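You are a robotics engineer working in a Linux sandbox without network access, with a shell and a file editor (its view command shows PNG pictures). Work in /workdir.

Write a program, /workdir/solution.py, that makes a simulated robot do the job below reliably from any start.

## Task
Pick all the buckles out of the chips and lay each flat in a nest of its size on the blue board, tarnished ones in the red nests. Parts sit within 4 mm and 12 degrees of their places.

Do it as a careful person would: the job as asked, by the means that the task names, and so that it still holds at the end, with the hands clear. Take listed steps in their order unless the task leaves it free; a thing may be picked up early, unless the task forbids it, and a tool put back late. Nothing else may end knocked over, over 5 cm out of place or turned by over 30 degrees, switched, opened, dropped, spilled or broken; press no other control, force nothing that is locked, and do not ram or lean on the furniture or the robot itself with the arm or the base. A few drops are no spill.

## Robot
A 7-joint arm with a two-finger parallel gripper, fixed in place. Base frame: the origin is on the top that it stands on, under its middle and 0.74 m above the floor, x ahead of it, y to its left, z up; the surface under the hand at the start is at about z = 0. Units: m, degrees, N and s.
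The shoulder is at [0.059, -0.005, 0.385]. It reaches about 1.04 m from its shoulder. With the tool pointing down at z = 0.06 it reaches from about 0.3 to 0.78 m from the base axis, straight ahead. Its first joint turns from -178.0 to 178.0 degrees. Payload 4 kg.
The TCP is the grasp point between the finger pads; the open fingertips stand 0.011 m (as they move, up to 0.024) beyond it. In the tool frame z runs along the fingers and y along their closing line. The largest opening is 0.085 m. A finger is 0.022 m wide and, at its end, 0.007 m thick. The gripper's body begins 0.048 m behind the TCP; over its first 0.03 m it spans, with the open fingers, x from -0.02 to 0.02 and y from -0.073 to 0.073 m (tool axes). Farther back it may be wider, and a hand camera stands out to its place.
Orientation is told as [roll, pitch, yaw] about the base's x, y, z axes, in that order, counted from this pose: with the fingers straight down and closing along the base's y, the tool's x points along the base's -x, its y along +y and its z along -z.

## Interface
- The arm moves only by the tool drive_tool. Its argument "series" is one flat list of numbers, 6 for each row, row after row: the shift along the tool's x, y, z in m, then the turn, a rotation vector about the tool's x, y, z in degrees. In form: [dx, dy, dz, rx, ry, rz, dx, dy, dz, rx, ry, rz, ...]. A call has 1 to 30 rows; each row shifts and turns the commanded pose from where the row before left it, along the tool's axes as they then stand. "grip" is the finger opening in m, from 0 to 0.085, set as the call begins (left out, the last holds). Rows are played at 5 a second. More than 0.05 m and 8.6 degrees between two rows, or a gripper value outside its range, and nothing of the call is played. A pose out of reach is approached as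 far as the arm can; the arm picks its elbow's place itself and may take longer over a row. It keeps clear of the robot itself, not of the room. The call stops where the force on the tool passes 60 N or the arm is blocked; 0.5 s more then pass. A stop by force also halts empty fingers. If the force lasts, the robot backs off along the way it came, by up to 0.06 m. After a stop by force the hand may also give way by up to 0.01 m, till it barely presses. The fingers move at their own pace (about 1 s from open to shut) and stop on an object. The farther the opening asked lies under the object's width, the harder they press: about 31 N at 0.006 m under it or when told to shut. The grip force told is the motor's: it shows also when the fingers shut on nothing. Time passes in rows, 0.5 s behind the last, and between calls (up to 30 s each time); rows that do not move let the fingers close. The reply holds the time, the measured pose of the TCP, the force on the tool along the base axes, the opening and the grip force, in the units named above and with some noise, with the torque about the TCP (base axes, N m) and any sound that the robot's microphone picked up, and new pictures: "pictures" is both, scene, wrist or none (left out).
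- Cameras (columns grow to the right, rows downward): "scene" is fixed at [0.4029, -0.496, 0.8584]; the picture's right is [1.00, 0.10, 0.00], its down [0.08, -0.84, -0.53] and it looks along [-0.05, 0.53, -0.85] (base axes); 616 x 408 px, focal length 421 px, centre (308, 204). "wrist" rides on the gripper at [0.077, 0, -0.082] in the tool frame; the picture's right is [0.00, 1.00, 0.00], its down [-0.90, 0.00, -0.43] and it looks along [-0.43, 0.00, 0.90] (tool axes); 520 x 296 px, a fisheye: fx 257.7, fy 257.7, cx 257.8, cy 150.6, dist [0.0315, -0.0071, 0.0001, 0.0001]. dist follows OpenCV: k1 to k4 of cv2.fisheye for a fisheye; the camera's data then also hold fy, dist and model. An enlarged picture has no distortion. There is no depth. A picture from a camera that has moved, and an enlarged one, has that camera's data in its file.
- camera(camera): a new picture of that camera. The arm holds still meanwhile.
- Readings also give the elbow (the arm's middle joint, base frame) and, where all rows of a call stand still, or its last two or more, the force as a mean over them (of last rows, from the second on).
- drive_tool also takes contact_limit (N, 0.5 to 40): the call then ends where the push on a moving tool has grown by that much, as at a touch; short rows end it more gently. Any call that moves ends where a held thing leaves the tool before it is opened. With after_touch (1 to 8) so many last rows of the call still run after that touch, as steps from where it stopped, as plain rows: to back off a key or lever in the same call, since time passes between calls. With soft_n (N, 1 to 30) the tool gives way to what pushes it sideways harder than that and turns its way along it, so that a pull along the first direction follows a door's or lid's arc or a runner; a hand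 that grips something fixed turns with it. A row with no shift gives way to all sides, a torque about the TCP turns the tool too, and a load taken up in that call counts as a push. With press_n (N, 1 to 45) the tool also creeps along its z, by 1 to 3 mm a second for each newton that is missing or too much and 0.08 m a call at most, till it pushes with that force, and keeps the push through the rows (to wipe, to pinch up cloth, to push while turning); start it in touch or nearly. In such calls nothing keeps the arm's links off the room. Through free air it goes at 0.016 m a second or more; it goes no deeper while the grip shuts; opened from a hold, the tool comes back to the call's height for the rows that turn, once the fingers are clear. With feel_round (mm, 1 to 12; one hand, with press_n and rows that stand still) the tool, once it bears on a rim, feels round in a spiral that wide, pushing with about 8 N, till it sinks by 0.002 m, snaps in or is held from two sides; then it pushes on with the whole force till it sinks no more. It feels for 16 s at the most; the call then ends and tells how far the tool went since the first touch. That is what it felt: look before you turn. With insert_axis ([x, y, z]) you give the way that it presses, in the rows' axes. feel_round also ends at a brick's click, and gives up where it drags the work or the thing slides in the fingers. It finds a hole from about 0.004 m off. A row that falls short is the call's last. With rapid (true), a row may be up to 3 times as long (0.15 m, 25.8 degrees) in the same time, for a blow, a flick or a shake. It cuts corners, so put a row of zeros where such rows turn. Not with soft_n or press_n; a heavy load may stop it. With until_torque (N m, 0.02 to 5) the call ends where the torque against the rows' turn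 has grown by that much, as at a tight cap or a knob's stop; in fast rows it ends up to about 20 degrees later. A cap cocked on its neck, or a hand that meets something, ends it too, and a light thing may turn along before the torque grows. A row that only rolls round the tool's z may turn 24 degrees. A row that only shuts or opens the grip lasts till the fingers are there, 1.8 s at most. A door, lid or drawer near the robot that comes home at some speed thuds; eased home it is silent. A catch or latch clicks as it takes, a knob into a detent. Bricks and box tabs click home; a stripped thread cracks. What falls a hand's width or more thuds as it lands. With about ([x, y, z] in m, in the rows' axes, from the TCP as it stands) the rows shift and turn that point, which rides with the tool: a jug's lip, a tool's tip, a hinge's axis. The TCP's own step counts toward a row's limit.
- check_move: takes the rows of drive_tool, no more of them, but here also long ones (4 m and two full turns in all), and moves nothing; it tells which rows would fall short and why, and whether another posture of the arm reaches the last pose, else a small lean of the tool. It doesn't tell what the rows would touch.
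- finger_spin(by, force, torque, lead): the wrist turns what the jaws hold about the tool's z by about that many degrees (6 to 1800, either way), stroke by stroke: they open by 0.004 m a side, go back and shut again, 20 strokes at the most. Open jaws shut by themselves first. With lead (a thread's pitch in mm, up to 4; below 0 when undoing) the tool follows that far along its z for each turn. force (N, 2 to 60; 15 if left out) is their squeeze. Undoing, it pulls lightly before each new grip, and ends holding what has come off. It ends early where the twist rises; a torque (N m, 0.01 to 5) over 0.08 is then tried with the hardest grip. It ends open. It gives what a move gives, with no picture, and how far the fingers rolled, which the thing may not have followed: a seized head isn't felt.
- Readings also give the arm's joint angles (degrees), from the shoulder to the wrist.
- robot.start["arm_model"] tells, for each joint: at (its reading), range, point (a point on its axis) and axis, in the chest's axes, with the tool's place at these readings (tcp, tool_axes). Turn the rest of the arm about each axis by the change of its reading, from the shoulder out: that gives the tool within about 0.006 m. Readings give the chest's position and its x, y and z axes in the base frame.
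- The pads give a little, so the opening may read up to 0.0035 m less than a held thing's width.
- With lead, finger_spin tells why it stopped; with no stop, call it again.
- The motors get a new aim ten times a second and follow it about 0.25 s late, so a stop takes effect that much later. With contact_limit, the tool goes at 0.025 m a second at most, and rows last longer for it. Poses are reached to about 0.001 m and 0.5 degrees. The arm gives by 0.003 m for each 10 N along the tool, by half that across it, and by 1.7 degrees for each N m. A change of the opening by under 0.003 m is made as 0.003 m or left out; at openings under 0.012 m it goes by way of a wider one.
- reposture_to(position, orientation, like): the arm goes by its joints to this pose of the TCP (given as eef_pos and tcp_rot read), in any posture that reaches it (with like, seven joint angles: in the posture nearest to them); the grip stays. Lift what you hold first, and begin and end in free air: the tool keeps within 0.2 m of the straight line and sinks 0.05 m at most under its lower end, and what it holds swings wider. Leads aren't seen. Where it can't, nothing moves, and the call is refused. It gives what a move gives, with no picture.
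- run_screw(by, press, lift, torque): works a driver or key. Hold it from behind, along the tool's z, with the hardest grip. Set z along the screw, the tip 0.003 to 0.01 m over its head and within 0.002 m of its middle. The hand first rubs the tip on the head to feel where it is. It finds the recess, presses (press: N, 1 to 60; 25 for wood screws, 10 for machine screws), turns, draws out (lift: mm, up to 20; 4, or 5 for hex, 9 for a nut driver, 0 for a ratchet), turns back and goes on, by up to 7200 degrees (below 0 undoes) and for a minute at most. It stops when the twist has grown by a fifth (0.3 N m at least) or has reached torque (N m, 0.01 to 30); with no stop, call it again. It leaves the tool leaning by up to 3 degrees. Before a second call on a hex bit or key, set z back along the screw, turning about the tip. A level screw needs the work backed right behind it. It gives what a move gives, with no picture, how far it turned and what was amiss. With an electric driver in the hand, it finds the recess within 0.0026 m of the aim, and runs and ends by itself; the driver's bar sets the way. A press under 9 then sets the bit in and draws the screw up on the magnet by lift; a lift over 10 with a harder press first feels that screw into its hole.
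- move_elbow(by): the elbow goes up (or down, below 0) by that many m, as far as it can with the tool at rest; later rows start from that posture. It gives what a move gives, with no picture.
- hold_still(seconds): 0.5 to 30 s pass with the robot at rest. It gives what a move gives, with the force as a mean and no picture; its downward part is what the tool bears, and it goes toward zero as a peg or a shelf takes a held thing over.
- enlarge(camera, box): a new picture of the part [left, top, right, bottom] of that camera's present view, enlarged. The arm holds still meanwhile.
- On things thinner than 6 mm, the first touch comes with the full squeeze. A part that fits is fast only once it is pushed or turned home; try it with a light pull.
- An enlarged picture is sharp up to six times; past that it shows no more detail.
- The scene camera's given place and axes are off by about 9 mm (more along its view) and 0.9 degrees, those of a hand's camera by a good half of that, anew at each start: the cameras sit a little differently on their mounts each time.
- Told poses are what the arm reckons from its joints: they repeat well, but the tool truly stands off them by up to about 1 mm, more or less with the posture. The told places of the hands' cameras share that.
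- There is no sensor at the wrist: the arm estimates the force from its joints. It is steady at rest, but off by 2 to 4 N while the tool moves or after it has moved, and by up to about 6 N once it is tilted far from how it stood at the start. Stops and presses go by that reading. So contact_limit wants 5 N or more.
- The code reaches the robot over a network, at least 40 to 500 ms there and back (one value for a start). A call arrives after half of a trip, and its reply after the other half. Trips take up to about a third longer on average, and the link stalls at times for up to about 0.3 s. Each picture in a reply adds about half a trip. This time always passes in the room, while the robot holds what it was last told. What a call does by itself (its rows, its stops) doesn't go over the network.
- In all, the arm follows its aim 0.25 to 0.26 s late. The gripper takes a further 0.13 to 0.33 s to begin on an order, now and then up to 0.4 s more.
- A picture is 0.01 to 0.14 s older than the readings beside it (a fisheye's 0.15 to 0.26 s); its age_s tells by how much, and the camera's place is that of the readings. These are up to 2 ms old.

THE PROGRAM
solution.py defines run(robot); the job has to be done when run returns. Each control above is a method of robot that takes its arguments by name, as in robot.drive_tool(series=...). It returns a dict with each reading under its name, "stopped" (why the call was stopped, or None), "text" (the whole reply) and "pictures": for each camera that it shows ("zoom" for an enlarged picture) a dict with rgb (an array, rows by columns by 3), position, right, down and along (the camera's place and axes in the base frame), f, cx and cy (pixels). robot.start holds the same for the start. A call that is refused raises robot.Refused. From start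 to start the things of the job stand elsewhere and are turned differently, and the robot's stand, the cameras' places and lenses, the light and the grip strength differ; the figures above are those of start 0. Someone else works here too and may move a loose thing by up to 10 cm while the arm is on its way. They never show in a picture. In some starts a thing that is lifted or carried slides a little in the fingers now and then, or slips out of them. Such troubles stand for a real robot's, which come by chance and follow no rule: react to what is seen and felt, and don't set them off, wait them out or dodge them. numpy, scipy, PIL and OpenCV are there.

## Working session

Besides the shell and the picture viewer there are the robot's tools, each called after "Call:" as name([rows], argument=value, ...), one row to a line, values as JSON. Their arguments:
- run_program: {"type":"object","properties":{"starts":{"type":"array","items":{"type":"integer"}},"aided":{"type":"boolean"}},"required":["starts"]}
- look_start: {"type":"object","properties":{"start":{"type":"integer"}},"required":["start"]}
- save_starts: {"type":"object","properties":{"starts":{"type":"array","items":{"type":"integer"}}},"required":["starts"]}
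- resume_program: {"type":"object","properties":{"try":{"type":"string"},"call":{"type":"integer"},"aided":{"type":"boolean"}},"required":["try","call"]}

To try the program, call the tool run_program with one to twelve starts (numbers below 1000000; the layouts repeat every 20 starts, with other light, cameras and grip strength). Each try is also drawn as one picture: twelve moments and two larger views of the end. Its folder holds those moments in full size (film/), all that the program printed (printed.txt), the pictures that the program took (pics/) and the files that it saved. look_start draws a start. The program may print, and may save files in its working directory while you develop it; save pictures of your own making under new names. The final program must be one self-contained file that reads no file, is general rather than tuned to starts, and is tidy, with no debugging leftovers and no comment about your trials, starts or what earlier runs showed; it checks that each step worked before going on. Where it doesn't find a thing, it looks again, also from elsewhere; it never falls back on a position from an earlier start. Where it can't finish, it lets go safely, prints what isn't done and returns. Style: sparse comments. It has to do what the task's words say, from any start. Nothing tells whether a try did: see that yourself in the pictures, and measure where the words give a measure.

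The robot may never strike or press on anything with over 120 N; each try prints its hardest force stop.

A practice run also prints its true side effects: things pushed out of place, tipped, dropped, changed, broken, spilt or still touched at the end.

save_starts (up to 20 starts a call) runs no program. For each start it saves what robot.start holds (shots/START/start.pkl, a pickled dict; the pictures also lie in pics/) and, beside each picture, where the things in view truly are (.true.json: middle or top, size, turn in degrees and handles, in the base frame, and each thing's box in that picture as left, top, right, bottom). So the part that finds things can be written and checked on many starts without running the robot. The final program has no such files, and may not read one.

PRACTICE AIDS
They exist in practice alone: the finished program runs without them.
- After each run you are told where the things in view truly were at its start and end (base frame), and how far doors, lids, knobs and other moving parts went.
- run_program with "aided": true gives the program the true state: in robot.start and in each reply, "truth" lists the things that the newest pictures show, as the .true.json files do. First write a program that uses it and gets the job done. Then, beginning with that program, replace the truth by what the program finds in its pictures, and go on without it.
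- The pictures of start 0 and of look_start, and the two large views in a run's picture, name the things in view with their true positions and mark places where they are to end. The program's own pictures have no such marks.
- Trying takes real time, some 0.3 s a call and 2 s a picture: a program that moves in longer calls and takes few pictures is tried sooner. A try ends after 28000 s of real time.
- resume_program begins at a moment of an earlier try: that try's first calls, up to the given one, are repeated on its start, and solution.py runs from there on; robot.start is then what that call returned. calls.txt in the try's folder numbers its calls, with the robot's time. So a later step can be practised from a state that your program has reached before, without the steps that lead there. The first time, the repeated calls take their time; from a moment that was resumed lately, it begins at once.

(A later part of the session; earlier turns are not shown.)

```bash
cd /workdir && cat src/g_grip.py
```

```text
# ---------------------------------------------------------------- grips

PLAY = 0.006
SQUEEZE = 0.007
FAR_WALL = 0.0332
SHORTFALLS = np.array([0, 5, 8, 11, 14, 23, 26, 29, 36, 40, 44]) * MM


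class Grip:
    """Where the hand stands in a frame in which a buckle lies so; a rough grip may miss its widest points a little.

    The fingers close across the heading; their deepest point lies along it from the middle, and sink lower."""

    def __init__(self, size, heading, lean, along, sink, lie=np.eye(3), rough=False):
        rim, R = SHAPES[size].rim @ lie.T, aimed(heading, lean)
        self.size, self.heading, self.lean, self.along, self.sink, self.rough = size, heading, lean, along, sink, rough
        across = rim @ R[:, 1]
        self.width = np.ptp(across) + 0.25 * MM
        tip = fingertip(self.width)
        deepest = about('z', heading) @ (along, 0, -sink) + R[:, 1] * (across.max() + across.min()) / 2
        self.tool = Pose(deepest - R @ (-PAD * np.clip(lean / 25, -1, 1), 0, tip), R)
        local = self.tool.local(rim)
        depth = np.minimum(PAD - abs(local[:, 0]), tip - local[:, 2])
        slack = 1.2 * MM if rough else 0.2 * MM
        sides = [across > across.max() - slack, across < across.min() + slack]
        self.bite = min(depth[side].max() for side in sides)
        self.span = min((depth[side] > 0.2 * MM).sum() for side in sides) * 0.9 * SHAPES[size].scale

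    @property
    def weakness(self):
        return (max(0, 3.5 - self.bite / MM) + 0.25 * max(0, 8 - self.span / MM)
                + (abs(self.along) / SIZES[self.size][1] * 3) ** 2)

    def __repr__(self):  # DEV
        return f'<grip {"ROUGH " * self.rough}h {self.heading:.0f} lean {self.lean:.0f} along {self.along / MM:.1f} sink {self.sink / MM:.1f} bite {self.bite / MM:.1f} span {self.span / MM:.1f}>'  # DEV


def ways_out(room, tool, openings):
    """Poses through which the hand gets from just above the board into free air, the farthest first."""
    beyond = BASE_PLATE[1, :2] - tool.p[:2]
    for back in (UP, -tool.R[:, 2], unit(-tool.R[:, 2] * (1, 1, 0)), np.eye(3)[beyond.argmin()]):
        for reach in (0.04, 0.025):
            way = [tool.shifted(reach * back + 0.01 * UP), tool.shifted(reach * back), tool.shifted(reach / 3 * back)]
            if all(room.admits(pose, *openings) for pose in way):
                return way[:2]
    return None


def way_down(room, tool, *openings):
    """Poses through which the hand gets from free air to just above this one, or None."""
    if not room.admits(tool, *openings):
        return None
    up = unit(UP - tool.R[:, 1] * tool.R[2, 1])
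    way = [tool.shifted(lift * up) for lift in (0.035, 0.02, 0.012, 0.007)]
    if all(room.admits(pose, *openings) for pose in way[:3]):
        return way[:2]
    near = next((pose for pose in way[2:] if room.admits(pose, *openings)), None)
    out = near and ways_out(room, near, openings)
    return out and [*out, near]


class Placement:
    """How a hand that holds a buckle so brings it to a nest, or short of it where the base plate is in the way."""

    def __init__(self, room, nest, hold, width, short=0.0):
        self.nest, self.short, self.way = nest, short, None
        seated = room.board.pose @ nest.seat @ Pose((0, short, 0)) @ hold.inverse()
        openings = (width, width + PLAY)
        tips = seated(np.vstack([Hand.at(opening).tips for opening in openings]))
        self.clear = max(WALL_TOP - tips[:, 2].min(), WALL_TOP - REST) + 1.2 * MM
        self.drop = max(room.rise(tips), (WALL_TOP - REST) * (short > 0), 0) + 0.4 * MM
        near, release = seated.shifted(self.clear * UP), seated.shifted(self.drop * UP)
        if room.admits(near, width) and room.admits(release, *openings):
            out = ways_out(room, near, openings)
            if out:
                self.way = [*out, near, release]
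                tightest = min(room.body_gap(tool, width + PLAY) for tool in self.way)
                self.cost = (self.drop / 0.003 + (short > 0) * 5 + (short > 0.032) * 1 + short / 0.008
                             + max(0, 0.006 - tightest) / MM)


def best_placement_in(room, nest, hold, width):
    """The cheapest placement, or None. Only small buckles are laid short: they bridge the walls."""
    options = []
    for short in SHORTFALLS if nest.size == 'small' else [0]:
        placement = Placement(room, nest, hold, width, short)
        options += [placement] * bool(placement.way)
        if options and (len(options) == 3 or options[0].cost < 7):
            break
    return min(options, key=lambda option: option.cost, default=None)


def diagonals(size):
    rim = SHAPES[size].upper[:, :2]
    spans = rim[:, None] - rim[None]
    longest = spans.reshape(-1, 2)[np.linalg.norm(spans, axis=2).argmax()]
    return [sign * bearing(longest) + side for sign in (1, -1) for side in (90, -90)]


def table_grips(size):
    """The grips that can be taken of a buckle on the table, the firmest first."""
    half, sink = SIZES[size][1] / 2, SIZES[size][2] / 2
    grips = [Grip(size, heading, lean, along * half, sink) for heading in (90, 270, 0, 180)
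             for lean in (0, 35, 40, 44, 47, 50, 54, 58, 62) for along in np.arange(-0.375, 0.55, 0.125)]
    grips += [Grip(size, heading + off, lean, 0, sink) for heading in diagonals(size) for off in (-4, 0, 4)
              for lean in range(39, 64, 4)]
    return sorted((grip for grip in grips if grip.bite > 1.1 * MM), key=lambda grip: grip.weakness)


def nest_grips(room, nest):
    """The table grips with which a buckle gets to the nest, the best first, with their costs."""
    if nest.grips is None:
        options = []
        for grip in table_grips(nest.size):
            if len(options) > 5 and grip.weakness > min(cost for cost, _ in options) + 1:
                break
            placement = best_placement_in(room, nest, grip.tool.inverse(), grip.width)
            if placement:
                options.append((grip.weakness + placement.cost + max(0, grip.lean - 50) / 10, grip))
        nest.grips = sorted(options, key=lambda option: option[0])[:12]
        note('grips for', nest.kind, (nest.place[:2] / MM).round(), [(round(c, 1), g) for c, g in nest.grips[:1]])  # DEV
    return nest.grips


def square_grips(room, buckle):
    """Grips across a buckle's sides or ends, with the tool's pose, how far it leans more than the buckle, and a cost."""
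    frame, (_, length, thickness) = buckle.frame, SIZES[buckle.size]
    for heading in (90, 270, 0, 180):
        down = -frame.R[2] @ about('z', heading)
        upright = np.degrees(np.arctan2(-down[0], -down[2]))
        for extra, along, sink in itertools.product((0, 15, 30, 45, 60), np.arange(-0.75, 0.8, 0.125), (-1.5, 0, 1, 2.5)):
            grip = Grip(buckle.size, heading, upright + extra, along * length / 2, thickness / 2 + sink * MM)
            tool = frame @ grip.tool
            rise = room.rise(tool(Hand.at(grip.width + PLAY).tips)) if grip.bite > 1.1 * MM else np.inf
            if rise < 1.2 * MM:
                cost = 4 * abs(tool.R[2, 1]) + 1.5 * (heading % 180 == 0) + 0.3 * (heading == 270) + 0.3 * abs(along) + 2 * (sink < 0)
                yield grip, tool.shifted(max(rise - 0.3 * MM, 0) * UP), extra, cost


def rough_grips(room, buckle):
    """The same for grips from any side that close level, as deep as the ground allows or less."""
    level, size = Pose(buckle.pose.p, about('z', buckle.frame.yaw)), buckle.size
    lie = level.R.T @ buckle.pose.R
    depth = 0.5 * MM - (buckle.shape.rim @ lie[2]).min()
    for heading, lean, along in itertools.product(range(0, 360, 15), (0, 25, 45, 62), np.linspace(-0.4, 0.4, 9) * SIZES[size][1]):
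        deepest = Grip(size, heading, lean, along, depth, lie, True)
        if deepest.bite > 1.5 * MM:
            tips = (level @ deepest.tool)(Hand.at(deepest.width + PLAY).tips)
            for rise in np.arange(max(room.rise(tips), 0), depth + 2 * MM, 3 * MM):
                grip = Grip(size, heading, lean, along, depth - rise, lie, True)
                if grip.bite > 1.5 * MM:
                    yield grip, level @ grip.tool, lean, 4


def under_fingers(rows, tool, width):
    """Of rows of x, y, z and a weight, the weights of those that the fingers meet as they come down and close."""
    fingers = [box((-PAD, PAD), s * (width / 2 + np.array([0, 0.011])), (-0.02, fingertip(width))) for s in (-1, 1)]
    return rows[hidden(tool.local(tool.p - 9 * UP), tool.local(rows[:, :3]), fingers), 3]


def pick_grips(room, buckle, views, others):
    """The grips for a buckle wherever it lies, the best first, each with the tool's pose."""
    place, options = buckle.pose.p, []
    in_tray = room.tray.holds(place)
    wished = 45 * (buckle.laden and not in_tray)  # a leaning grip can tip a lodged chip out
    grid = floor_grid(place, 0.07, MM, 0.012)
    chips = 0.25 * in_tray + colour_map(views, 'chip', grid)[0]
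    seen = np.vstack([flat_tops(views[-1], place)[:None if in_tray else 0],
                      *(np.insert(other.pose(other.shape.rim[::3]), 3, 0.4, 1) for other in others if apart(other.pose.p, place) < 0.09)])
    for grip, tool, lean, cost in itertools.chain(square_grips(room, buckle), rough_grips(room, buckle)):
        soles = tool(Hand.at(grip.width + PLAY).soles)
        column, row = ((soles - grid[0, 0])[:, :2] / MM).astype(int).clip(0, len(grid) - 1).T
        wading = (chips[row, column] * np.maximum(CHIP_TOP - soles[:, 2], 0)).mean() / MM
        met = under_fingers(seen, tool, grip.width)
        risk = met.max(initial=0) + 0.02 * met.sum() + under_fingers(room.snags, tool, grip.width).sum()
        cost += grip.weakness + 0.5 * wading + 12 * risk + abs(lean - wished) / (20 - wished / 3)
        options.append((cost, risk, grip, tool))
    taken = set()
    for cost, risk, grip, tool in sorted(options, key=lambda option: option[0]):
        if (grip.heading, grip.lean) not in taken and room.admits(tool, grip.width, grip.width + PLAY):
            taken.add((grip.heading, grip.lean))
            note('  option', round(cost, 1), 'risk', round(risk, 2), 'of', len(options))  # DEV
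            yield grip, tool


def drag_ways(room, place, shift):
    """Ways on which the shut fingers come down on the place and have room to draw it so far."""
    frame = about('z', bearing(shift))
    spots = [(0, 0), (4, 0), (8, 0), (4, 5), (4, -5), (12, 0), (8, 8), (8, -8), (0, 9), (0, -9)]
    for spot, lean, turn_by in itertools.product(spots, (0, 45, 62), (0, 45, -45, 90, -90, 180)):
        R = aimed(bearing(shift) + turn_by, lean)
        tool = Pose(place + frame @ (*spot, 0) * MM - R @ (-PAD * (lean > 0), 0, fingertip(0)), R)
        last = tool.shifted(shift)
        if all(room.rise(pose(Hand.at(0).tips)) < MM for pose in [tool, *between(tool, last, 0.007, 6)]) and room.admits(last, 0):
            way = way_down(room, tool, 0)
            if way:
                yield [*way, tool]


def flat_lean(hold):
    """The lean of the hand at which a buckle held so lies level."""
    return np.degrees(np.arctan2(hold.R[0, 2], -hold.R[2, 2]))


def stroke_for(lying, size):
    """Where a push on a buckle that lies so in a nest's frame meets it and ends, and which way it faces."""
    (width, half, _), yaw = SIZES[size] / 2, np.radians(lying.yaw)
    middle = lying.p[0] - np.clip(0.6 * (lying.p[0] - half * yaw), -1.5 * MM, 1.5 * MM)
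    lying = Pose((middle, *lying.p[1:]), lying.R)
    if abs(lying.yaw) > 9 and lying.p[1] < 0.01:  # its front corner is caught beside the nest
        side = -np.sign(yaw)
        corner = lying((0.78 * side * width, 0.88 * half, 0))
        return corner, corner - (0.006 * side, MM, 0), -45 * side
    tail, front = lying((0, half, 0)), lying((0, -0.8 * half, 0))
    contact = tail + (np.clip(half * yaw + 0.5 * front[0], -0.005, 0.005), 0, 0)
    if tail[1] > FAR_WALL + 1.5 * MM:
        depth = max(tail[1] - 0.016, FAR_WALL - 0.5 * MM)
    else:
        depth = tail[1] - 0.0085 if lying.p[1] > 0.0125 else half - 2.5 * MM
    return contact, np.array([contact[0] + np.clip(0.5 * (front[0] - tail[0]), -0.003, 0.003), depth, 0]), 0


def shove_ways(room, start, end, facing):
    """Poses that bring the shut fingertips' leading edge from the start to the end, as near that facing as can be."""
    ways = []
    for skew, lean in itertools.product(range(-60, 61, 3), (45, 50, 55, 58, 61, 63, 65, 66, 67, 68)):
        R = aimed(room.board.pose.yaw + 90 + skew, lean)
        lead = R @ (0.003 - PAD, 0.0045 * np.clip((skew - facing) / 6, -1, 1), fingertip(0))
        lead[2] = R[2] @ (-PAD, 0, fingertip(0))
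        first, last = Pose(start - lead, R), Pose(end - lead, R)
        if room.admits(last, 0) and room.admits(first, 0):
            tightest = min(room.body_gap(pose, 0) for pose in (first, last))
            ways.append((abs(skew - facing) + abs(lean - 60) / 3 + 4 * max(0, 6 - tightest / MM), len(ways), first, last))
    for _, _, first, last in sorted(ways):
        above = first.shifted((OVER_WALL + 0.002 - start[2]) * UP)
        out = ways_out(room, above, (0,))
        if out:
            yield [*out, above, first, last]


def resting(short):
    """How a buckle lies that is so far short of its seat: seated, tipped in, or across the walls."""
    shorts = np.array([2.4, 2.5, 12, 18.5, 19.5, 26, 44]) * MM
    lift, tilt = np.interp(short, shorts, (0, 3.7, 4.2, 5.6, 6, 6, 5)), np.interp(short, shorts, (0, 12, 14, 18, 4, 0, -5))
    return Pose((0, short, lift * MM), about('x', tilt))
```

```bash
cd /workdir && sed -n 1,380p src/h_job.py
```

```text
# ---------------------------------------------------------------- the job

KINDS = ('large', 'medium', 'small', 'tarnished')
STATIONS = [(x, y) for y in (-0.23, -0.27) for x in (0.40, 0.47, 0.33, 0.54)]
MOST_TRIES, MOST_SHOVES, MOST_PICKUPS, MOST_STEPS = 16, 12, 8, 300
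HIGHEST_DROP = 0.011


def count_near(places, place):
    return sum(apart(place, other) < 0.02 for other in places)


class Job:
    def __init__(self, robot):
        self.room = Room()
        self.arm = Arm(robot, self.room)
        self.loose, self.strays = [], []
        self.pickups, self.doubts = [], []  # where strays were gone for, and where close looks found no buckle
        self.steps = 0

    @property
    def seated(self):
        return [nest.buckle for nest in self.room.board.nests if nest.buckle]

    @property
    def fresh_strays(self):
        return [thing for thing in self.strays if count_near(self.pickups, thing.pose.p) < 3]

    @property
    def wanted_sizes(self):
        return sorted({nest.size for nest in self.open_nests()})

    def open_nests(self, kind=None):
        return [nest for nest in self.room.board.nests if not nest.buckle and kind in (None, nest.kind)]

    def free_nests(self, kind):
        """The open nests that no loose buckle lies on."""
        board = self.room.board
        return [nest for nest in self.open_nests(kind) if not any(
            (np.abs(board.pose.local(b.pose(b.shape.rim))[:, :2] - nest.place[:2]) < nest.half - MM).all(1).any()
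            for b in self.loose)]

    def on_table(self, buckle):
        return self.room.ground(buckle.pose.p[None])[0] == 0

    def has_to_wait(self, buckle):
        """Whether no nest is free for a buckle that is in nobody's way."""
        return not self.free_nests(buckle.kind) and self.room.board.height(buckle.pose.p[None])[0] == 0

    # -------- finding things

    def find_kit(self):
        arm, room = self.arm, self.room
        scene = View(arm.robot.start['pictures']['scene'])
        room.tray = Tray.find([scene])
        arm.insist(arm.move(arm.pose.at_height(max(0.34, arm.pose.p[2]))))
        places = [room.tray.pose((0, -0.02, 0.32))] if room.tray else []
        views = []
        for place in places + [about('z', angle) @ (0.45, 0, 0.34) for angle in (0, 30, -30, -60)]:
            for heading in (240, 180, 130):
                if arm.travel(Pose(place, aimed(bearing(place - SHOULDER) + heading)), grip=WIDE_OPEN):
                    views.append(arm.wide_view())
            room.tray, room.board = Tray.find(views), Board.find(views + [scene])
            if room.tray and room.board:
                room.sheet = Sheet(room.board)
                arm.gains = room.tray.gains(views)
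                if self.calibrate():
                    room.tray.align(views, (0.005, 0.002))
                    return
            room.board = None
        raise Setback('the tray and the board were not found')

    def calibrate(self):
        arm, board = self.arm, self.room.board
        views = [arm.look_at(board.pose((*place, SEAT)), 0.24, 0.105, board.pose.yaw + heading, slant)
                 for heading, place, slant in ((180, (0.06, 0.0), 15), (270, (0.0, 0.05), 0),
                                               (90, (-0.03, 0.05), 0), (0, (0.07, 0.05), 15))]
        if not board.calibrate(views, arm.mount):
            return False
        self.room.sheet = Sheet(board)
        views = []
        for x in (0.0, 0.25):
            arm.face(board.pose((x, 0.17, 0.03)), 0.42, board.pose.yaw + 90, 30)
            views.append(arm.wide_view())
        self.room.sheet.align(views)
        note('sheet', board.pose.local(self.room.sheet.foot.p).round(3), round(wrap(self.room.sheet.foot.yaw - board.pose.yaw), 1))  # DEV
        return True

    def scan(self, centre, heading=None, slant=0.0, least=0.25):
        """Looks round the centre and adds the buckles there to the loose ones; tells whether any was new."""
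        room, centre = self.room, np.array([*centre[:2], 0.0])
        centre[2] = 0.017 if room.ground(centre[None])[0] else 0.003
        try:
            view = self.arm.look_at(centre, 0.34, 0.1, heading, slant)
        except Setback:
            return False
        seated = self.seated

        def needed(place):
            return least if room.tray.holds(place) else 0.42 + 0.16 * any(apart(b.pose.p, place) < 0.04 for b in seated)

        found = search(view, centre, 0.085, self.wanted_sizes, seated, slants=0, places=14, choices=2)
        added = self.add([buckle for buckle in found if buckle.score > needed(buckle.pose.p)], view)
        self.watch(view, centre, 0.1)
        return added

    def add(self, found, view):
        """Adds those buckles to the loose ones that are not known yet; tells whether there was any."""
        def is_new(buckle):
            place = buckle.pose.p
            return (self.room.sheet.gap(np.linspace(place, view.pose.p)).min() > 0.004 and count_near(self.doubts, place) < 2
                    and not any(b.size == buckle.size and apart(b.pose.p, place) < 0.008 for b in self.loose + self.seated))

        found = list(filter(is_new, found))
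        for buckle in found:
            buckle.clean = self.steps == 0
        self.loose = distinct(self.loose + found)
        return any(buckle in self.loose for buckle in found)

    def watch(self, view, centre, half):
        """Notes and returns what lies about on the table or board."""
        things = [thing for thing in strays(view, self.room, centre, half, self.loose + self.seated)
                  if self.room.sheet.gap(thing.pose.p[None])[0] > 0.025]
        self.strays = [old for old in self.strays if all(apart(old.pose.p, new.pose.p) > 0.015 for new in things)] + things
        if things: note('  STRAYS', things); keep(self, 'stray', Buckle('small', things[0].pose), view)  # DEV
        return things

    def scan_round(self, point):
        """Looks for a buckle that has left this place."""
        for shift in ((0, 0), (1, 1), (1, -1), (-1, 1), (-1, -1)):
            if self.scan(point[:2] + 0.075 * np.array(shift)):
                return

    def survey_tray(self, turn_by=0, slant=0.0, least=0.25):
        tray = self.room.tray.pose
        for x, y in ((-1, 1), (0, 1), (1, 1), (1, -1), (0, -1), (-1, -1)):
            self.scan(tray((0.112 * x, 0.064 * y, 0)), tray.yaw - 90 + turn_by, slant, least)
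        note('survey', len(self.loose), *[f'\n   {b}' for b in self.loose])  # DEV

    def survey_table(self):
        """Looks over the board and the table round it and the tray."""
        room = self.room
        places = [room.board.pose((x, y, 0)) for x in np.arange(-0.24, 0.7, 0.16) for y in (0.08, -0.08, -0.24)]
        for place in sorted(places, key=lambda place: apart(place, room.board.pose((0.15, -0.05, 0)))):
            if len(self.loose) < len(self.open_nests()) and not room.tray.holds(place, 0.04) and np.hypot(*place[:2]) > 0.15:
                self.scan(place)

    def look_for_buckles(self, round_number):
        self.survey_tray(-70 * (round_number % 3), 15 * (round_number % 3), 0.2 if round_number else 0.25)
        if round_number % 2:
            self.survey_table()

    def inspect(self, expected):
        """The buckle as close looks find it, with the pictures."""
        arm, size, views, candidates, buckle = self.arm, expected.size, [], [expected], expected
        wedged = expected.steep and not self.room.tray.holds(expected.pose.p)

        def likelihood(candidate):
            turned = expected.clean and candidate.pose.R[:, 1] @ expected.pose.R[:, 1] < 0
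            return candidate.score + 0.12 * (candidate in guessed) - 0.15 * turned - candidate.is_one_of(self.seated, views[0])

        looks = [(0, 0), (50, 20), (-100, 20)]
        for turn_by, slant in looks[expected.tries // 3 % 2:][:2]:
            heading = bearing(-buckle.frame.R[:, 2]) if wedged and views else lean_and_heading(arm.pose.R)[1] + turn_by
            views.append(arm.look_at(expected.pose.p, 0.15, 0.6 * SIZES[size][1] + 0.022, heading, slant))
            keep(self, 'inspect', expected, views[-1])  # DEV
            guessed, candidates = expected.by_guesses(views), [buckle.refit(views) for buckle in candidates]
            if max(map(likelihood, guessed + candidates)) < 0.75:
                found = search(views[-1], expected.pose.p, 0.018, [size], self.seated, 2 + 2 * wedged, places=3, choices=3)
                candidates += [expected.at(buckle.pose).refit(views) for buckle in found]
            buckle = max(guessed + candidates, key=likelihood)
            note('  seen', buckle, 'guessed' * (buckle in guessed), round(max(b.score for b in candidates), 2), truth(self, buckle.pose.p))  # DEV
            if buckle.score > 0.6:
                break
        return buckle, views

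    def check_side(self, buckle, views):
        """The buckle with the side up that its arch shows in slanted looks."""
        heading, lead = lean_and_heading(self.arm.pose.R)[1], 0
        heading += wrap(2 * (buckle.frame.yaw - heading)) / 2
        for turn_by in (0, 90, 180, 270):
            views.append(self.arm.look_at(buckle.pose.p, 0.15, 0.75 * SIZES[buckle.size][1] + 0.02, heading + turn_by, 40))
            keep(self, 'side', buckle, views[-1])  # DEV
            up, down = (max(buckle.at(pose.shifted(z * UP)).refit(views[-1:]).score for z in (-MM, 0, MM))
                        for pose in (buckle.frame, buckle.frame @ FLIPPED))
            lead += up - down
            note('  side', 'up', round(up, 2), 'down', round(down, 2))  # DEV
            if abs(lead) > 0.1 and max(up, down) > 0.66:
                break
        return buckle.at(buckle.frame if lead > 0 else buckle.frame @ FLIPPED).refit(views)

    def examine(self, buckle, views):
        """A buckle on the table, with the side that is up and whether it is clear of chips."""
        buckle, length = self.check_side(buckle, views), SIZES[buckle.size][1]
        things = self.watch(views[-1], buckle.pose.p, 0.75 * length + 0.03)
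        buckle.clean = (buckle.frame.tilt < 6 and not buckle.laden
                        and all(apart(thing.pose.p, buckle.pose.p) > 0.65 * length + 0.015 for thing in things))
        note('  examined', buckle, 'things', len(things), 'clean', buckle.clean)  # DEV
        if buckle.clean:
            level = Pose((*buckle.pose.p[:2], SIZES[buckle.size][2] / 2), about('z', buckle.frame.yaw))
            buckle.pose = level if buckle.face_up else level @ FLIPPED
        return buckle

    # -------- moving one buckle

    def handle(self, expected):
        """Brings a buckle one step on; wherever it ends up it is among the loose ones until it is seen seated."""
        room, board = self.room, self.room.board
        expected.tries += 1
        buckle, views = self.inspect(expected)
        missing = (buckle.score < (0.2 if room.tray.holds(buckle.pose.p) or expected.steep and buckle.steep else 0.35)
                   or buckle.is_one_of(self.seated, views[0]))
        if missing and expected.guesses and expected.misses < 2:
            expected.misses += 1
            return
        self.loose.remove(expected)
        if missing:
            self.doubts += [expected.pose.p] * (not room.tray.holds(expected.pose.p))
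            if expected.score > 0.35 or expected.guesses:
                self.scan_round(expected.pose.p)
            return
        self.loose.append(buckle)
        for nest in self.open_nests(buckle.kind):
            if apart(board.pose(nest.place), buckle.pose.p) > 0.048:
                continue
            lying = (board.seen_in(views[-1], buckle.pose.p) @ nest.seat).inverse() @ buckle.pose
            note('  by nest', (nest.place[:2] / MM).round(), (lying.p / MM).round(1), round(lying.yaw, 1), round(lying.tilt, 1), truth(self, buckle.pose.p, nest))  # DEV
            if (abs(lying.p) < np.array([2.8, 2.8, 2.3]) * MM).all() and lying.tilt < 6 and abs(lying.yaw) < 8:
                if not buckle.clean:
                    self.loose[-1] = buckle = self.check_side(buckle, views)
                if buckle.face_up:
                    nest.buckle, buckle.clean = buckle, True
                    self.loose.remove(buckle)
                    return
            elif buckle.shoves < MOST_SHOVES and self.shove(buckle, nest, lying):
                return
        if self.on_table(buckle):
            buckle.clean = False
            if base_gap(buckle.pose.p[None])[0] > 0.03 and not buckle.steep:
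                self.loose[-1] = buckle = self.examine(buckle, views)
        if self.has_to_wait(buckle) or (self.on_table(buckle) and not buckle.clean and self.fresh_strays and buckle.tries % 3):
            return
        nest = self.pick(buckle, views)
        if not (self.arm.held.clean and buckle.face_up and self.place(nest)):
            self.set_down()

    def target(self, kind):
        """The free nest of that kind that is easiest to reach and has been tried least."""
        nests = [nest for nest in self.free_nests(kind) if nest_grips(self.room, nest)]
        return min(nests, key=lambda nest: (nest.tries // 3, nest.grips[0][0]), default=None)

    def grip_options(self, buckle, views):
        """Grips with their tool poses and the nest that they are meant for, the best first."""
        if self.on_table(buckle) and buckle.clean and buckle.misses % 3 < 2:
            nest, grips = self.target(buckle.kind) if buckle.face_up else None, []
            if nest:
                grips = [grip for cost, grip in nest.grips if cost < nest.grips[0][0] + 2]
                grips = np.roll(grips, -(nest.tries // 2))
            elif not buckle.face_up:
                grips = [Grip(buckle.size, heading, 62, 0, SIZES[buckle.size][2] / 2) for heading in (90, 270)]
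            for grip in grips:
                if self.room.rise((buckle.frame @ grip.tool)(Hand.at(grip.width + PLAY).tips)) < 1.2 * MM:
                    yield nest, grip, buckle.frame @ grip.tool
        others = [other for other in self.loose + self.seated if other is not buckle]
        options = pick_grips(self.room, buckle, views, others)
        skip = 0 if self.room.tray.holds(buckle.pose.p) else buckle.misses % 3
        yield from ((None, grip, tool) for grip, tool in itertools.islice(options, skip, None))

    def pick(self, buckle, views):
        """Lifts the buckle; returns the nest that the grip was chosen for, if any."""
        arm, room = self.arm, self.room

        def journeys():
            for nest, grip, tool in self.grip_options(buckle, views):
                way = way_down(room, tool, grip.width + PLAY)
                if way:
                    opening = grip.width + (0.03 if room.admits(way[0], grip.width + 0.03) else PLAY)
                    yield (way[0], [*way[1:], tool], opening), (nest, grip, [*way, tool])

        choice = buckle.misses % 5 < 4 and arm.reach(itertools.islice(journeys(), 12))
        if not choice:
            buckle.misses, buckle.clean = buckle.misses + 1, False
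            buckle.pose = buckle.pose.shifted(self.drag(buckle.pose.p))
            raise Setback('the buckle has to be shifted first')
        nest, grip, way = choice
        note('  grip', grip, 'for', nest and (nest.place[:2] / MM).round())  # DEV
        view, shift = arm.close_view(buckle.pose.p, 0.75 * SIZES[buckle.size][1] + 0.008), np.zeros(3)
        if buckle.exposed(view)[0].mean() > 0.6:
            again = buckle.refit([view], shift=0.002, depth=0.0005, tilt=0.03)
            note('  again', again)  # DEV
            if again.score < 0.35 * buckle.score:
                buckle.misses += 1
                raise Setback('the buckle has moved')
            shift = (again.pose.p - buckle.pose.p) * (1, 1, 0)
        way = [pose.shifted(shift) for pose in way]
        self.close_on(buckle, grip, way, views)
        hold, in_tray = arm.pose.inverse() @ buckle.pose.shifted(shift), room.tray.holds(buckle.pose.p)
        sunken = in_tray and (buckle.misses or arm.pose(Hand.at(grip.width).soles)[:, 2].min() < CHIP_TOP - 0.5 * MM)
        self.loose.remove(buckle)
        arm.held, arm.held_width = buckle.at(Pose(hold.p * (1, 0, 1), hold.R)), arm.opening
        arm.held.shoves, arm.held.misses, arm.held.guesses = 0, 0, []
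        arm.held.clean = buckle.clean and not (sunken or buckle.laden or grip.rough)
        if sunken:
            arm.move(way[-2], 0.004, soft_n=10)  # it may lie under the rim of an upright chip
            note('  soft lift', ((arm.pose.p - way[-2].p) / MM).round(1), arm.reply['stopped'])  # DEV
        arm.back_out()
        if buckle.laden or in_tray:
            if not arm.held.clean:
                self.shed()
            if not grip.rough:
                self.check_hold(0.15)
        return nest

    def close_on(self, buckle, grip, way, views):
        """Goes down the way and squeezes the buckle, unless something is under a finger or between them."""
        arm, room, (near, tool) = self.arm, self.room, way[-2:]
        arm.way_back = way[-2::-1]
        arm.follow([], rest=1, grip=grip.width + PLAY)
        if len(way) > 3:
            arm.insist(arm.move_through(way[1:-1], 0.005, contact_limit=12))
        arm.insist(arm.settle(near, contact_limit=12))
        arm.move(tool, 0.0025, rest=2, contact_limit=12)
        landed = arm.pose.p[2] - tool.p[2] < 2.5 * MM
        if landed:
            arm.close_gently(grip.width - MM)
        if landed and arm.opening < grip.width + 1.6 * MM:
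            arm.grip(grip.width - SQUEEZE)
        for _ in range(2 * grip.rough * landed):
            if 0.6 * SIZES[grip.size][0] < arm.opening < grip.width + 1.6 * MM and arm.reply['grip_force'] < 15:
                arm.grip(arm.opening - SQUEEZE)
        note('  closed', round(arm.opening / MM, 1), 'of', round(grip.width / MM, 1), 'high', round((arm.pose.p - tool.p)[2] / MM, 1), arm.reply['grip_force'])  # DEV
        if arm.reply['grip_force'] > 10 and (abs(arm.opening - grip.width) < 1.6 * MM or grip.rough and arm.opening < grip.width):
            return
        if room.tray.holds(tool.p):
            soles = arm.pose(Hand.at(grip.width + PLAY).soles) + 2 * MM * UP
            weights = 0.1 + colour_map(views, 'chip', soles[None])[0][0]
            room.snags = np.vstack([room.snags, np.c_[soles, 0.8 * weights / weights.sum()]])
        buckle.misses += 1
        arm.grip(grip.width + PLAY)
        raise Setback('the fingers missed')

    def drag(self, place):
        """Draws what lies out of the fingers' reach toward open ground with the shut fingers; returns the likely shift."""
        arm, room = self.arm, self.room
        shifts = [about('z', angle) @ (length, 0, 0) for angle in range(0, 360, 15) for length in (0.02, 0.04)]
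        shifts.sort(key=lambda shift: room.hindrance(place, shift) + 0.002 * arm.random.normal())
        choice = arm.reach(itertools.islice((((way[0], way[1:], 0), (way, shift)) for shift in shifts[:16]
                                             for way in itertools.islice(drag_ways(room, place, shift), 0, 6, 3)), 8))
        if not choice:
            return np.zeros(3)
        way, shift = choice
        note('  DRAG', (place / MM).round(), (shift / MM).round(), 'lean', np.degrees(np.linalg.norm(lean_and_heading(way[0].R)[0])).round())  # DEV
        self.doubts, arm.way_back = [], way[-2::-1]
        arm.insist(arm.move_through(way[1:-1], 0.005, contact_limit=12))
        lowest = way[-1].shifted(np.clip(room.rise(way[-1](Hand.at(0).tips)) + 0.5 * MM, -0.008, 0) * UP)
        if arm.move(lowest, 0.0015, rest=1, contact_limit=6) or arm.pose.p[2] > lowest.p[2] + 0.5 * MM:
            arm.move(arm.pose.shifted(-0.002 * UP), rest=1)
        start = arm.pose.p
        arm.move(arm.pose.shifted(shift), 0.004, contact_limit=15)
        shift = (arm.pose.p - start) * (1, 1, 0)
        arm.way_back = [pose.shifted(shift) for pose in arm.way_back]
        arm.back_out()
        return 0.8 * shift

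    def shed(self):
        """Tips the held buckle over the tray and shakes it, so that chips on it fall back."""
        arm, room = self.arm, self.room
        heading, centre = lean_and_heading(arm.pose.R)[1], arm.pose(arm.held.pose.p)
        inside = room.tray.pose(room.tray.pose.local(centre).clip((-0.11, -0.07, 0.05), (0.11, 0.07, 0.05)))
        leans = (-45, -30, 62) if wrap(2 * flat_lean(arm.held.pose)) > 16 else (62, 55, -45)
        for lean, turn_by in itertools.product(leans, (0, 45, -45, 90, -90, 135, -135, 180)):
            R = aimed(heading + turn_by, lean)
            tipped = Pose(inside - R @ arm.held.pose.p, R)
            if (abs(R[2] @ arm.held.pose.R[:, 2]) < 0.8 and room.admits(tipped, arm.opening)
                    and 10 < winding(tipped) < 350 and arm.travel(tipped)):
                note('  shed', lean, round(flat_lean(arm.held.pose)))  # DEV
                arm.insist(arm.follow([tipped.shifted(s * 0.006 * R[:, 0]) for s in (1, -1, 1, -1, 0)], rest=2))
                return

    def check_hold(self, doubt):
```

```bash
cd /workdir && sed -n 381,700p src/h_job.py
```

```text
        """Measures where the buckle sits in the fingers; a change has to gain more score than doubt."""
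        arm = self.arm
        expected = arm.held.at(arm.pose @ arm.held.pose)
        view = arm.close_view(expected.pose.p + 0.012 * arm.pose.R[:, 2], 0.75 * SIZES[expected.size][1] + 0.016)
        seen = expected.refit([view], depth=0.001)
        if seen.score < 0.7:
            seen = max(seen, find_held(view, expected), key=lambda buckle: buckle.score)
        change = expected.pose.inverse() @ seen.pose  # DEV
        note('  held', seen, 'was', round(expected.judge([view]).score, 2), 'change', (change.p / MM).round(1), np.degrees(turn_vector(change.R)).round(1), truth(self, seen.pose.p))  # DEV
        if seen.score < 0.2:
            raise Setback('no buckle shows in the fingers')
        if seen.score > max(0.3, expected.judge([view]).score + doubt):
            arm.held.pose = arm.pose.inverse() @ seen.pose
        return view

    def place(self, planned):
        """Lays the held buckle in a nest, or short of it, if the grip allows it."""
        arm, room = self.arm, self.room
        if planned:
            planned.tries += 1
            options = [best_placement_in(room, planned, arm.held.pose, arm.opening)]
        else:
            options = [Placement(room, nest, arm.held.pose, arm.opening) for nest in self.free_nests(arm.held.kind)]
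            options = sorted((p for p in options if p.way and p.drop < HIGHEST_DROP), key=lambda p: p.cost)
        placement = arm.reach(((p.way[0], p.way[1:]), p) for p in options if p)
        if placement is None:
            return False
        nest, (free, far, near, _) = placement.nest, placement.way
        nest.tries += not planned
        note('  place', nest.kind, (nest.place[:2] / MM).round(), 'drop', round(placement.drop / MM, 1), 'short', placement.short)  # DEV
        rim = arm.held.pose(arm.held.shape.rim[::4])
        look = next((pose for pose in between(near, far, 0.005, 6) + [free]
                     if not hidden(pose(CAMERA.p), pose(rim), [BASE_PLATE]).any()), free)
        arm.way_back = [far, free]
        arm.insist(arm.move_through([far, look], rest=2))
        view = self.check_hold(0)
        board = room.board.seen_in(view, room.board.pose(nest.place))
        note('  board off', ((room.board.pose.local(board(nest.place)) - nest.place) / MM).round(1))  # DEV
        placement = best_placement_in(room, nest, arm.held.pose, arm.opening)
        if placement is None or placement.drop > HIGHEST_DROP:
            arm.back_out()
            return False
        note('  final drop', round(placement.drop / MM, 1), 'short', placement.short, 'gap', round(min(room.body_gap(t, arm.opening + PLAY) for t in placement.way) / MM, 1))  # DEV
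        correction = np.clip(board(nest.place) - room.board.pose(nest.place), -MM, MM)
        free, far, near, release = (pose.shifted(correction) for pose in placement.way)
        on_the_way = min(between(near, far, 0.005, 6), key=lambda pose: np.linalg.norm(pose.p - arm.pose.p))
        arm.way_back = [on_the_way, far, free]
        arm.insist(arm.move_through([on_the_way, near], 0.004, rest=1, contact_limit=10))
        arm.way_back = [near, far, free]
        arm.settle(near, 0.004, 0.3 * MM, contact_limit=8)
        if placement.drop < placement.clear - 0.3 * MM:
            arm.move(release, 0.002, rest=2, contact_limit=8)
        note('  release off', ((arm.pose.p - release.p) / MM).round(1))  # DEV
        arm.held.expect(room.board.pose @ nest.seat, placement.short, placement.short)
        self.release(arm.held.pose)
        return True

    def release(self, pose):
        arm = self.arm
        self.loose.append(arm.held.at(pose))
        arm.held, self.doubts = None, []
        arm.grip(arm.opening + PLAY)
        arm.back_out()

    def set_down(self):
        """Lays the held buckle on the table, face up if it can be, and turned for the grip that it needs next."""
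        arm, room, held = self.arm, self.room, self.arm.held
        nest = self.target(held.kind)
        next_grip = nest.grips[0][1] if nest else Grip(held.size, 90, 0, 0, SIZES[held.size][2] / 2)
        hand = Hand.at(arm.opening + PLAY)
        rim, body = held.pose(held.shape.rim), hand.body
        backmost = next(lean for lean in range(-48, 1, 2)
                        if (body @ aimed(0, lean)[2]).min() > (np.vstack([rim, hand.soles]) @ aimed(0, lean)[2]).min() + 0.002)
        for side in (Pose(), FLIPPED):
            hold = held.pose @ side
            excess = np.clip(flat_lean(hold), backmost, 62) - flat_lean(hold)
            if abs(excess) < 80:
                break
            next_grip = Grip(held.size, 90, 62, 0, SIZES[held.size][2] / 2)
        tipped = Pose(hold.p, about('y', -excess) @ hold.R)
        options = []
        for (x, y), yaw in itertools.product(STATIONS, range(0, 360, 15)):
            lying = Pose(room.board.pose((x, y, SIZES[held.size][2] / 2)), about('z', yaw))
            tool, regrip = lying @ tipped.inverse(), lying @ next_grip.tool
            points = np.vstack([tool(hand.soles), tool(rim), tool(body) - 0.003 * UP])
            tool = tool.shifted((0.5 * MM - points[:, 2].min()) * UP)
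            nearest = min((apart(other.pose.p, lying.p) for other in self.loose + self.strays), default=1)
            if nearest > 0.05 and room.admits(tool, arm.opening + PLAY) and room.admits(regrip, next_grip.width + 0.03):
                span = np.linalg.norm(wrist_of(regrip) - SHOULDER)
                cost = (abs(winding(tool) - arm.wound) / 150 + abs(winding(regrip) - winding(tool)) / 150
                        + abs(span - 0.45) / 0.1 + 5 * (not 25 < winding(regrip) < 345)
                        + 5 * (apart(arm.tip, lying.p) < 0.06) + 10 * (nearest < 0.075))
                options.append((cost, len(options), lying, tool))
        for _, _, lying, tool in sorted(options)[:60:3]:
            hover = tool.shifted(0.035 * UP)
            if room.admits(hover, arm.opening + PLAY) and arm.travel(hover, [tool]):
                note('  set down', 'excess', round(excess), 'flat lean', round(flat_lean(hold)), 'low', round(tool(rim)[:, 2].min() / MM, 1))  # DEV
                arm.way_back = [hover]
                arm.insist(arm.move(tool.shifted(0.006 * UP), 0.012))
                arm.move(tool, 0.002, rest=2, contact_limit=8)
                self.release(lying @ side)
                return
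        raise Setback('no place to lay it down')

    def shove(self, buckle, nest, lying):
        """Pushes a buckle that lies short of its nest toward it with the shut fingers."""
        arm, room = self.arm, self.room
        if not (lying.p[1] > 1.5 * MM and abs(lying.p[0]) < 0.008 and abs(lying.yaw) < 30 and lying.tilt < 40
                and lying.p[2] > 1.5 * MM):
            return False
        seat, (_, length, thickness) = room.board.pose @ nest.seat, SIZES[nest.size]
        contact, goal, facing = stroke_for(lying, nest.size)
        beyond = contact[1] > FAR_WALL + 1.5 * MM
        low, back = REST + thickness if beyond else OVER_WALL, unit((contact - goal) * (1, 1, 0))
        run_up = 0.005 + 0.5 * max(seat(contact)[2] - low - 0.002, 0)
        start = np.r_[seat(contact + run_up * back)[:2], low + 0.6 * MM * (not beyond)]
        deepest, *ends = [np.r_[seat(goal + spare * MM * back)[:2], low] for spare in (0, 2, 3, 4, 5)]
        way = arm.reach(((way[0], way[1:], 0), (*way[:-1], way[-1].shifted(deepest - end)))
                        for end in ends for way in itertools.islice(shove_ways(room, start, end, facing), 0, 9, 3))
        if not way:
            return False
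        free, far, above, first, last = way
        note('  shove', (contact[:2] / MM).round(1), 'to', (goal[:2] / MM).round(1), 'low', round(low / MM, 1), 'lean', np.degrees(np.linalg.norm(lean_and_heading(free.R)[0])).round(), 'skew', round(wrap(lean_and_heading(free.R)[1] - seat.yaw - 90)), 'gap', round(room.body_gap(last, 0) / MM, 1))  # DEV
        buckle.expect(seat, max(lying.p[1] - contact[1] + goal[1], 0), lying.p[1])
        buckle.shoves, buckle.tries = buckle.shoves + 1, buckle.tries - 1
        arm.way_back = [far, free]
        arm.insist(arm.move_through([far, above], rest=1))
        arm.way_back = [above, far, free]
        arm.skim(first, last, 0.0045 if beyond or facing else 0.002)
        arm.back_out()
        return True

    # -------- keeping order

    def put_back(self):
        """Lets go of whatever the fingers hold low over a free part of the tray."""
        arm, tray = self.arm, self.room.tray.pose
        spots = [tray((x, y, CHIP_TOP)) for x in np.linspace(-0.11, 0.11, 5) for y in (-0.07, 0, 0.07)]
        spots.sort(key=lambda spot: (any(apart(spot, b.pose.p) < 0.06 for b in self.loose), apart(spot, arm.tip)))
        below = arm.held.pose(arm.held.shape.rim)[:, 2].max() if arm.held else 0
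        for spot, turn_by in itertools.product(spots[:4], (0, 90, -90)):
            height = max(below, fingertip(arm.opening)) + 0.01
            if arm.travel(Pose(spot + height * UP, aimed(lean_and_heading(arm.pose.R)[1] + turn_by))):
                break
        held, arm.held = arm.held, None
        if held:
            held.clean = False
            self.loose.append(held.at((arm.pose @ held.pose).at_height(CHIP_TOP)))
        arm.grip(arm.opening + 0.02)
        arm.move(arm.pose.shifted(0.03 * UP))

    def take_up(self, thing, twist):
        """Closes on a stray thing from above; tells whether it came along."""
        arm, room = self.arm, self.room
        opening, options = 0.03 if thing.is_chip else min(thing.length + 0.016, WIDE_OPEN), []
        tips = np.vstack([Hand.at(width).tips for width in np.arange(opening, 0, -0.012)])
        for turn_by, shift in itertools.product(range(0, 360, 15), (0, -0.004, 0.004, -0.008, 0.008)):
            R = aimed(thing.pose.yaw + twist + turn_by)
            tool = Pose(thing.pose.p + shift * R[:, 0], R)
            points = tool(tips)
            rises = [b.pose(b.shape.rim)[:, 2].max() - points[:, 2].min() for b in self.loose + self.seated
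                     if (abs(b.pose.local(points)[:, :2]) < SIZES[b.size][:2] / 2 + MM).all(1).any()]
            tool = tool.shifted((max([room.rise(points), *rises]) + 1.2 * MM) * UP)
            if room.admits(tool, opening) and 15 < winding(tool) < 345:
                cost = abs(wrap(2 * turn_by)) / (40 if thing.is_chip else 3) + tool.p[2] / MM + (shift / 0.004) ** 2
                options.append((cost, len(options), tool, tool.shifted(0.06 * UP)))
        way = arm.reach(((hover, [tool], opening), (hover, tool)) for _, _, tool, hover in sorted(options)[:4])
        if not way:
            self.drag(thing.pose.p)
            return False
        arm.way_back = [way[0]]
        arm.move(way[1], 0.005, rest=2, contact_limit=10)
        arm.close_gently(0.002)
        note('  take up', thing, 'width', round(arm.opening / MM, 1), arm.reply['grip_force'], 'high', round((arm.pose.p - way[1].p)[2] / MM, 1))  # DEV
        if arm.opening > 0.025:
            self.hold_upright(thing)
        arm.back_out()
        note('  lifted', round(arm.opening / MM, 1), arm.reply['grip_force'])  # DEV
        return arm.reply['grip_force'] > 1

    def hold_upright(self, thing):
        """Squeezes a buckle that stands on its edge; the opening tells its size and which way it stands."""
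        arm = self.arm
        arm.grip(arm.opening - SQUEEZE)
        size, axis = min(itertools.product(SIZES, (0, 1)), key=lambda pair: abs(SIZES[pair[0]][pair[1]] - arm.opening))
        height = self.room.ground(thing.pose.p[None])[0] + SIZES[size][1 - axis] / 2
        arm.held = Buckle(size, Pose((0, 0, arm.pose.p[2] - height), about('y', 90) @ about('z', 90 - 90 * axis)))
        arm.held.score, arm.held_width = 0.5, arm.opening

    def clear_away(self, expected):
        """Looks closely at something that lies where nothing should, and puts it where it belongs."""
        arm, place = self.arm, expected.pose.p
        self.strays.remove(expected)
        twist = (0, 90, 0, 45)[count_near(self.pickups, place) % 4]
        self.pickups.append(place)
        view = arm.look_at(place, 0.16, 0.06)
        things = self.watch(view, place, 0.055)
        if not things:
            self.pickups = [other for other in self.pickups if apart(other, place) > 0.02]
            return
        thing = min(things, key=lambda thing: apart(thing.pose.p, place))
        if not thing.coloured and self.open_nests():
            centre = np.r_[thing.pose.p[:2], 0.025 if self.room.board.height(thing.pose.p[None])[0] else 0.011]
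            found = search(view, centre, 0.02, self.wanted_sizes, self.seated, slants=4, places=3, choices=4)
            note('  wedged?', found[:2])  # DEV
            if self.scan(centre) or self.add([buckle for buckle in found[:1] if buckle.score > 0.25], view):
                return
        self.doubts = []
        if self.take_up(thing, twist if thing.is_chip else 90):
            if arm.held:
                self.set_down()
            else:
                self.put_back()

    def look_round(self):
        """Looks over the board and the table beside the tray for things that have dropped there."""
        board, tray = self.room.board.pose, self.room.tray.pose
        places = [board((x, 0, SEAT)) for x in (-0.06, 0.07)] + [board((x, -0.25, 0)) for x in (0.25, 0.5)]
        for place in places + [tray((0.13 * x, 0.1 * y, 0)) for x, y in ((1, -1), (1, 1), (-1, 1), (-1, -1))]:
            with contextlib.suppress(Setback):
                self.watch(self.arm.look_at(place, 0.32, 0.15), place, 0.14)

    def recover(self):
        """Gets the hand empty and into free air."""
        arm = self.arm
        place, lost = arm.tip, arm.lost
        if lost:
            arm.held = None
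        arm.way_back, way = [], arm.way_back
        if way:
            arm.move_through(way, 0.006, contact_limit=15)
        arm.lift_elbow(0.03)
        higher = arm.pose.shifted(0.03 * UP)
        if self.room.clearance(arm.pose, arm.opening) < min(self.room.clearance(higher, arm.opening), MM):
            arm.move(higher, 0.006, contact_limit=15)
        if arm.held:
            self.put_back()
        elif lost:
            self.scan_round(place)

    def attempt(self, step, *arguments):
        try:
            if self.arm.flipped:
                self.arm.straighten()
            return step(*arguments)
        except Setback as setback:
            note('SETBACK', str(setback)[:100])  # DEV
        for _ in range(3):
            try:
                return self.recover()
            except Setback as setback:
                note('SETBACK again', str(setback)[:100])  # DEV

    def work(self):
        """Deals with what lies outside the tray first, then with the next buckle in it."""
        while self.steps < MOST_STEPS:
            buckles = [buckle for buckle in self.loose if buckle.tries < MOST_TRIES and not self.has_to_wait(buckle)]
            buckle = min(buckles, default=None, key=lambda b: (b.tries // 6, self.room.tray.holds(b.pose.p), b.misses,
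                                                               KINDS.index(b.kind), -b.score))
            things = [thing for thing in self.strays if count_near(self.pickups, thing.pose.p) < MOST_PICKUPS]
            things = self.fresh_strays or things * (not buckle or bool(self.room.tray.holds(buckle.pose.p)))
            if things:
                note('CLEAR', things[0])  # DEV
                self.steps += 1
                self.attempt(self.clear_away, things[0])
            elif buckle and self.open_nests():
                note('HANDLE', buckle, 'open', len(self.open_nests()))  # DEV
                self.steps += 1
                self.attempt(self.handle, buckle)
            else:
                return

    def recheck(self):
        """Looks at every seated buckle once more."""
        self.loose = [buckle for buckle in self.loose if not self.room.tray.holds(buckle.pose.p)]
        for nest in self.room.board.nests:
            buckle, nest.buckle = nest.buckle, None
            buckle.tries = 0
            self.loose.append(buckle)
            self.attempt(self.handle, buckle)
        self.work()

    def retire(self):
        arm = self.arm
        if arm.held:
            arm.held = None
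            arm.grip(arm.opening + PLAY)
        heading = lean_and_heading(arm.pose.R)[1]
        if not any(arm.travel(Pose(self.room.tray.pose((0, -0.05, 0.25)), aimed(heading + turn_by)), grip=WIDE_OPEN)
                   for turn_by in (0, 90, -90)):
            arm.move(arm.pose.shifted(0.05 * UP), contact_limit=10)

    def run(self):
        try:
            self.find_kit()
        except Setback as setback:
            print(f'Nothing was done: {setback}.')
            return
        for round_number in range(6):
            for buckle in self.loose:
                buckle.tries = 0
            if any(self.free_nests(kind) for kind in KINDS):
                self.attempt(self.look_for_buckles, round_number)
            self.work()
            self.attempt(self.look_round)
            self.work()
            if not self.open_nests():
                self.recheck()
            if not self.open_nests():
                break
        self.attempt(self.retire)
        if self.open_nests():
            print('Not done: no buckle is seated in these nests:', ', '.join(nest.kind for nest in self.open_nests()))
        if self.strays:
            print('Not done: something may still lie beside the tray, at', *(thing.pose.p[:2].round(3) for thing in self.strays))


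def run(robot):
    Job(robot).run()
```

```bash
cd /workdir && sed -n 272,299p src/e_buckle.py; cat lh.sh lq.sh; ls runs | tail -30; ls runs/023_start217; cat st.py
```

```text
    for buckle in buckles:
        if apart(buckle.pose.p, centre) < 1.5 * half + 0.04:
            known |= behind(buckle.pose, np.outer((-0.5, 0.5), SIZES[buckle.size] + 0.005)) & (over_board | (chip < 0.5))
    shown = view.shows(points)
    table = shown & ~known & ~over_board
    green = abs(redness - (np.median(redness[table]) if table.sum() > 500 else np.inf) + 0.05) < 0.11
    blue = blue > 0.3
    blue &= ~amid_board | (blueness > 0.55 * np.median(np.r_[blueness[blue], 0]))
    plain = ((green & ~amid_board) | (value < 0.2) | (over_board & blue)) & (chip < 0.5)
    for nest in room.board.nests:
        if nest.red:
            plain |= (saturation > 0.3) & behind(board @ Pose(nest.place), box(*np.outer(nest.half + 0.002, (-1, 1)), (0, OVER_WALL)))
    odd = (~known & ~(plain & shown)).reshape(grid.shape[:2]).astype(np.uint8)
    odd = cv2.morphologyEx(cv2.morphologyEx(odd, cv2.MORPH_OPEN, np.ones((2, 2))), cv2.MORPH_CLOSE, np.ones((3, 3)))
    count, labels = cv2.connectedComponents(np.pad(odd, 1, constant_values=1))
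    blobs = [labels[1:-1, 1:-1].ravel() == label for label in range(2, count)]
    things = [Stray(points[blob], chip[blob].mean()) for blob in blobs if blob.sum() > 25 and shown[blob].all()]
    return [thing for thing in things if thing.length < 0.075 and thing.width > 1.5 * MM]


def distinct(buckles):
    kept = []
    for buckle in sorted(buckles, key=lambda b: -b.score):
        if all(apart(buckle.pose.p, k.pose.p) > 0.35 * (SIZES[k.size][0] + SIZES[buckle.size][0]) for k in kept):
            kept.append(buckle)
    return kept


#!/bin/bash
# lh.sh run from to [pattern]: key events
awk -v a=${2:-0} -v b=${3:-99999} '$1+0>=a && $1+0<=b' runs/$1/log.txt | grep "${4:-SETBACK\|  place \|shove\|by nest\|KEEP\|STRAIGHT\|final drop}" | sed 's/ tilt / t /g; s/ yaw / y /g; s/  */ /g; s/tarnished/tarn/g; s/ c 0.00//g; s/ b -\?0.0[0-2]//g; s/stopped in row/row/; s/\[ /[/g; s/ \]/]/g; s/\(\.[0-9][0-9][0-9]\)[0-9]*/\1/g; s/\. / /g; s/\.\]/]/g' | cut -c1-${W:-125}
#!/bin/bash
# lq.sh run from to: compact full log
awk -v a=$2 -v b=$3 '$1+0>=a && $1+0<=b' runs/$1/log.txt | sed "s/('SHORT.*//; s/ \[[-0-9., ]*\] h / h /; s/ e \[[^]]*\]//; s/  */ /g; s/\[ /[/g; s/\(\.[0-9][0-9][0-9]\)[0-9]*/\1/g; s/stopped in row/row/; s/the force on the tool //" | { [ -z "$Q" ] && sed 's/ q \[[^]]*\]//' || sed 's/ F \[.*\] w [0-9.]* [0-9.]*//'; } | cut -c1-${W:-110}
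021_start101
021_start102
021_start103
021_start104
021_start106
021_start109
021_start117
022_start100
022_start101
022_start102
022_start103
022_start104
022_start106
022_start109
022_start110
022_start113
022_start115
022_start116
022_start117
023_start201
023_start202
023_start203
023_start204
023_start205
023_start206
023_start208
023_start209
023_start210
023_start215
023_start217
calls.txt
film
film.png
log.txt
pics
printed.txt
solution.py
views
import sys,glob,re,collections
for d in sorted(glob.glob(f'runs/{sys.argv[1]}_start*')):
    L=open(d+'/log.txt').read().splitlines(); C=collections.Counter()
    for l in L:
        if 'SETBACK' in l: C[re.sub(r'the |[\d.]+','',l.split('SETBACK ')[1])[:16].strip()]+=1
        for k in ('DRAG','INCH','STRAIGHTEN','CLEAR','HANDLE','ROUGH','  shove','take up'):
            if k in l: C[k.strip()]+=1
    op=[l for l in L if 'HANDLE' in l][-1].split()[-1]
    print(d.split('start')[1],L[-1].split()[0],'open',op,', '.join(f'{k} {v}' for k,v in sorted(C.items())))
```

```bash
cd /workdir && python3 st.py 023; grep -n "force\b.*pass\|stopped\|blocked\|60 N" runs/023_start217/printed.txt | cut -c1-260 | head -20
```

```text
201 2349 open 1 CLEAR 2, HANDLE 57, ROUGH 3, STRAIGHTEN 3, arm fell short 1, fingers missed 5, stopped in row : 5
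202 1903 open 1 CLEAR 2, HANDLE 43, take up 1
203 1857 open 1 HANDLE 51, STRAIGHTEN 3, fingers missed 1, shove 9
204 2240 open 1 CLEAR 2, DRAG 1, HANDLE 52, ROUGH 1, STRAIGHTEN 2, buckle has to be 1, fingers missed 5, stopped in row : 3, take up 1
205 2050 open 2 CLEAR 7, HANDLE 37, STRAIGHTEN 2
206 3194 open 1 CLEAR 5, DRAG 1, HANDLE 60, INCH 2, ROUGH 7, STRAIGHTEN 2, buckle has moved 1, buckle has slipp 1, buckle has to be 1, fingers missed 10, shove 2, stopped in row : 4, take up 1
208 1799 open 1 CLEAR 2, HANDLE 42, ROUGH 2, STRAIGHTEN 3, fingers missed 2, take up 1
209 5000 open 1 CLEAR 28, DRAG 51, HANDLE 141, INCH 1, STRAIGHTEN 8, buckle has to be 51, fingers missed 1, shove 3, stopped in row : 3, take up 17
210 1554 open 1 HANDLE 45, ROUGH 2, STRAIGHTEN 3, fingers missed 5
215 1857 open 1 CLEAR 2, DRAG 1, HANDLE 47, ROUGH 4, STRAIGHTEN 2, buckle has to be 1, fingers missed 4, take up 1
217 2963 open 1 DRAG 1, HANDLE 72, INCH 1, ROUGH 10, STRAIGHTEN 1, buckle has moved 1, buckle has slipp 1, buckle has to be 1, fingers missed 13, shove 7, stopped in row : 5
```

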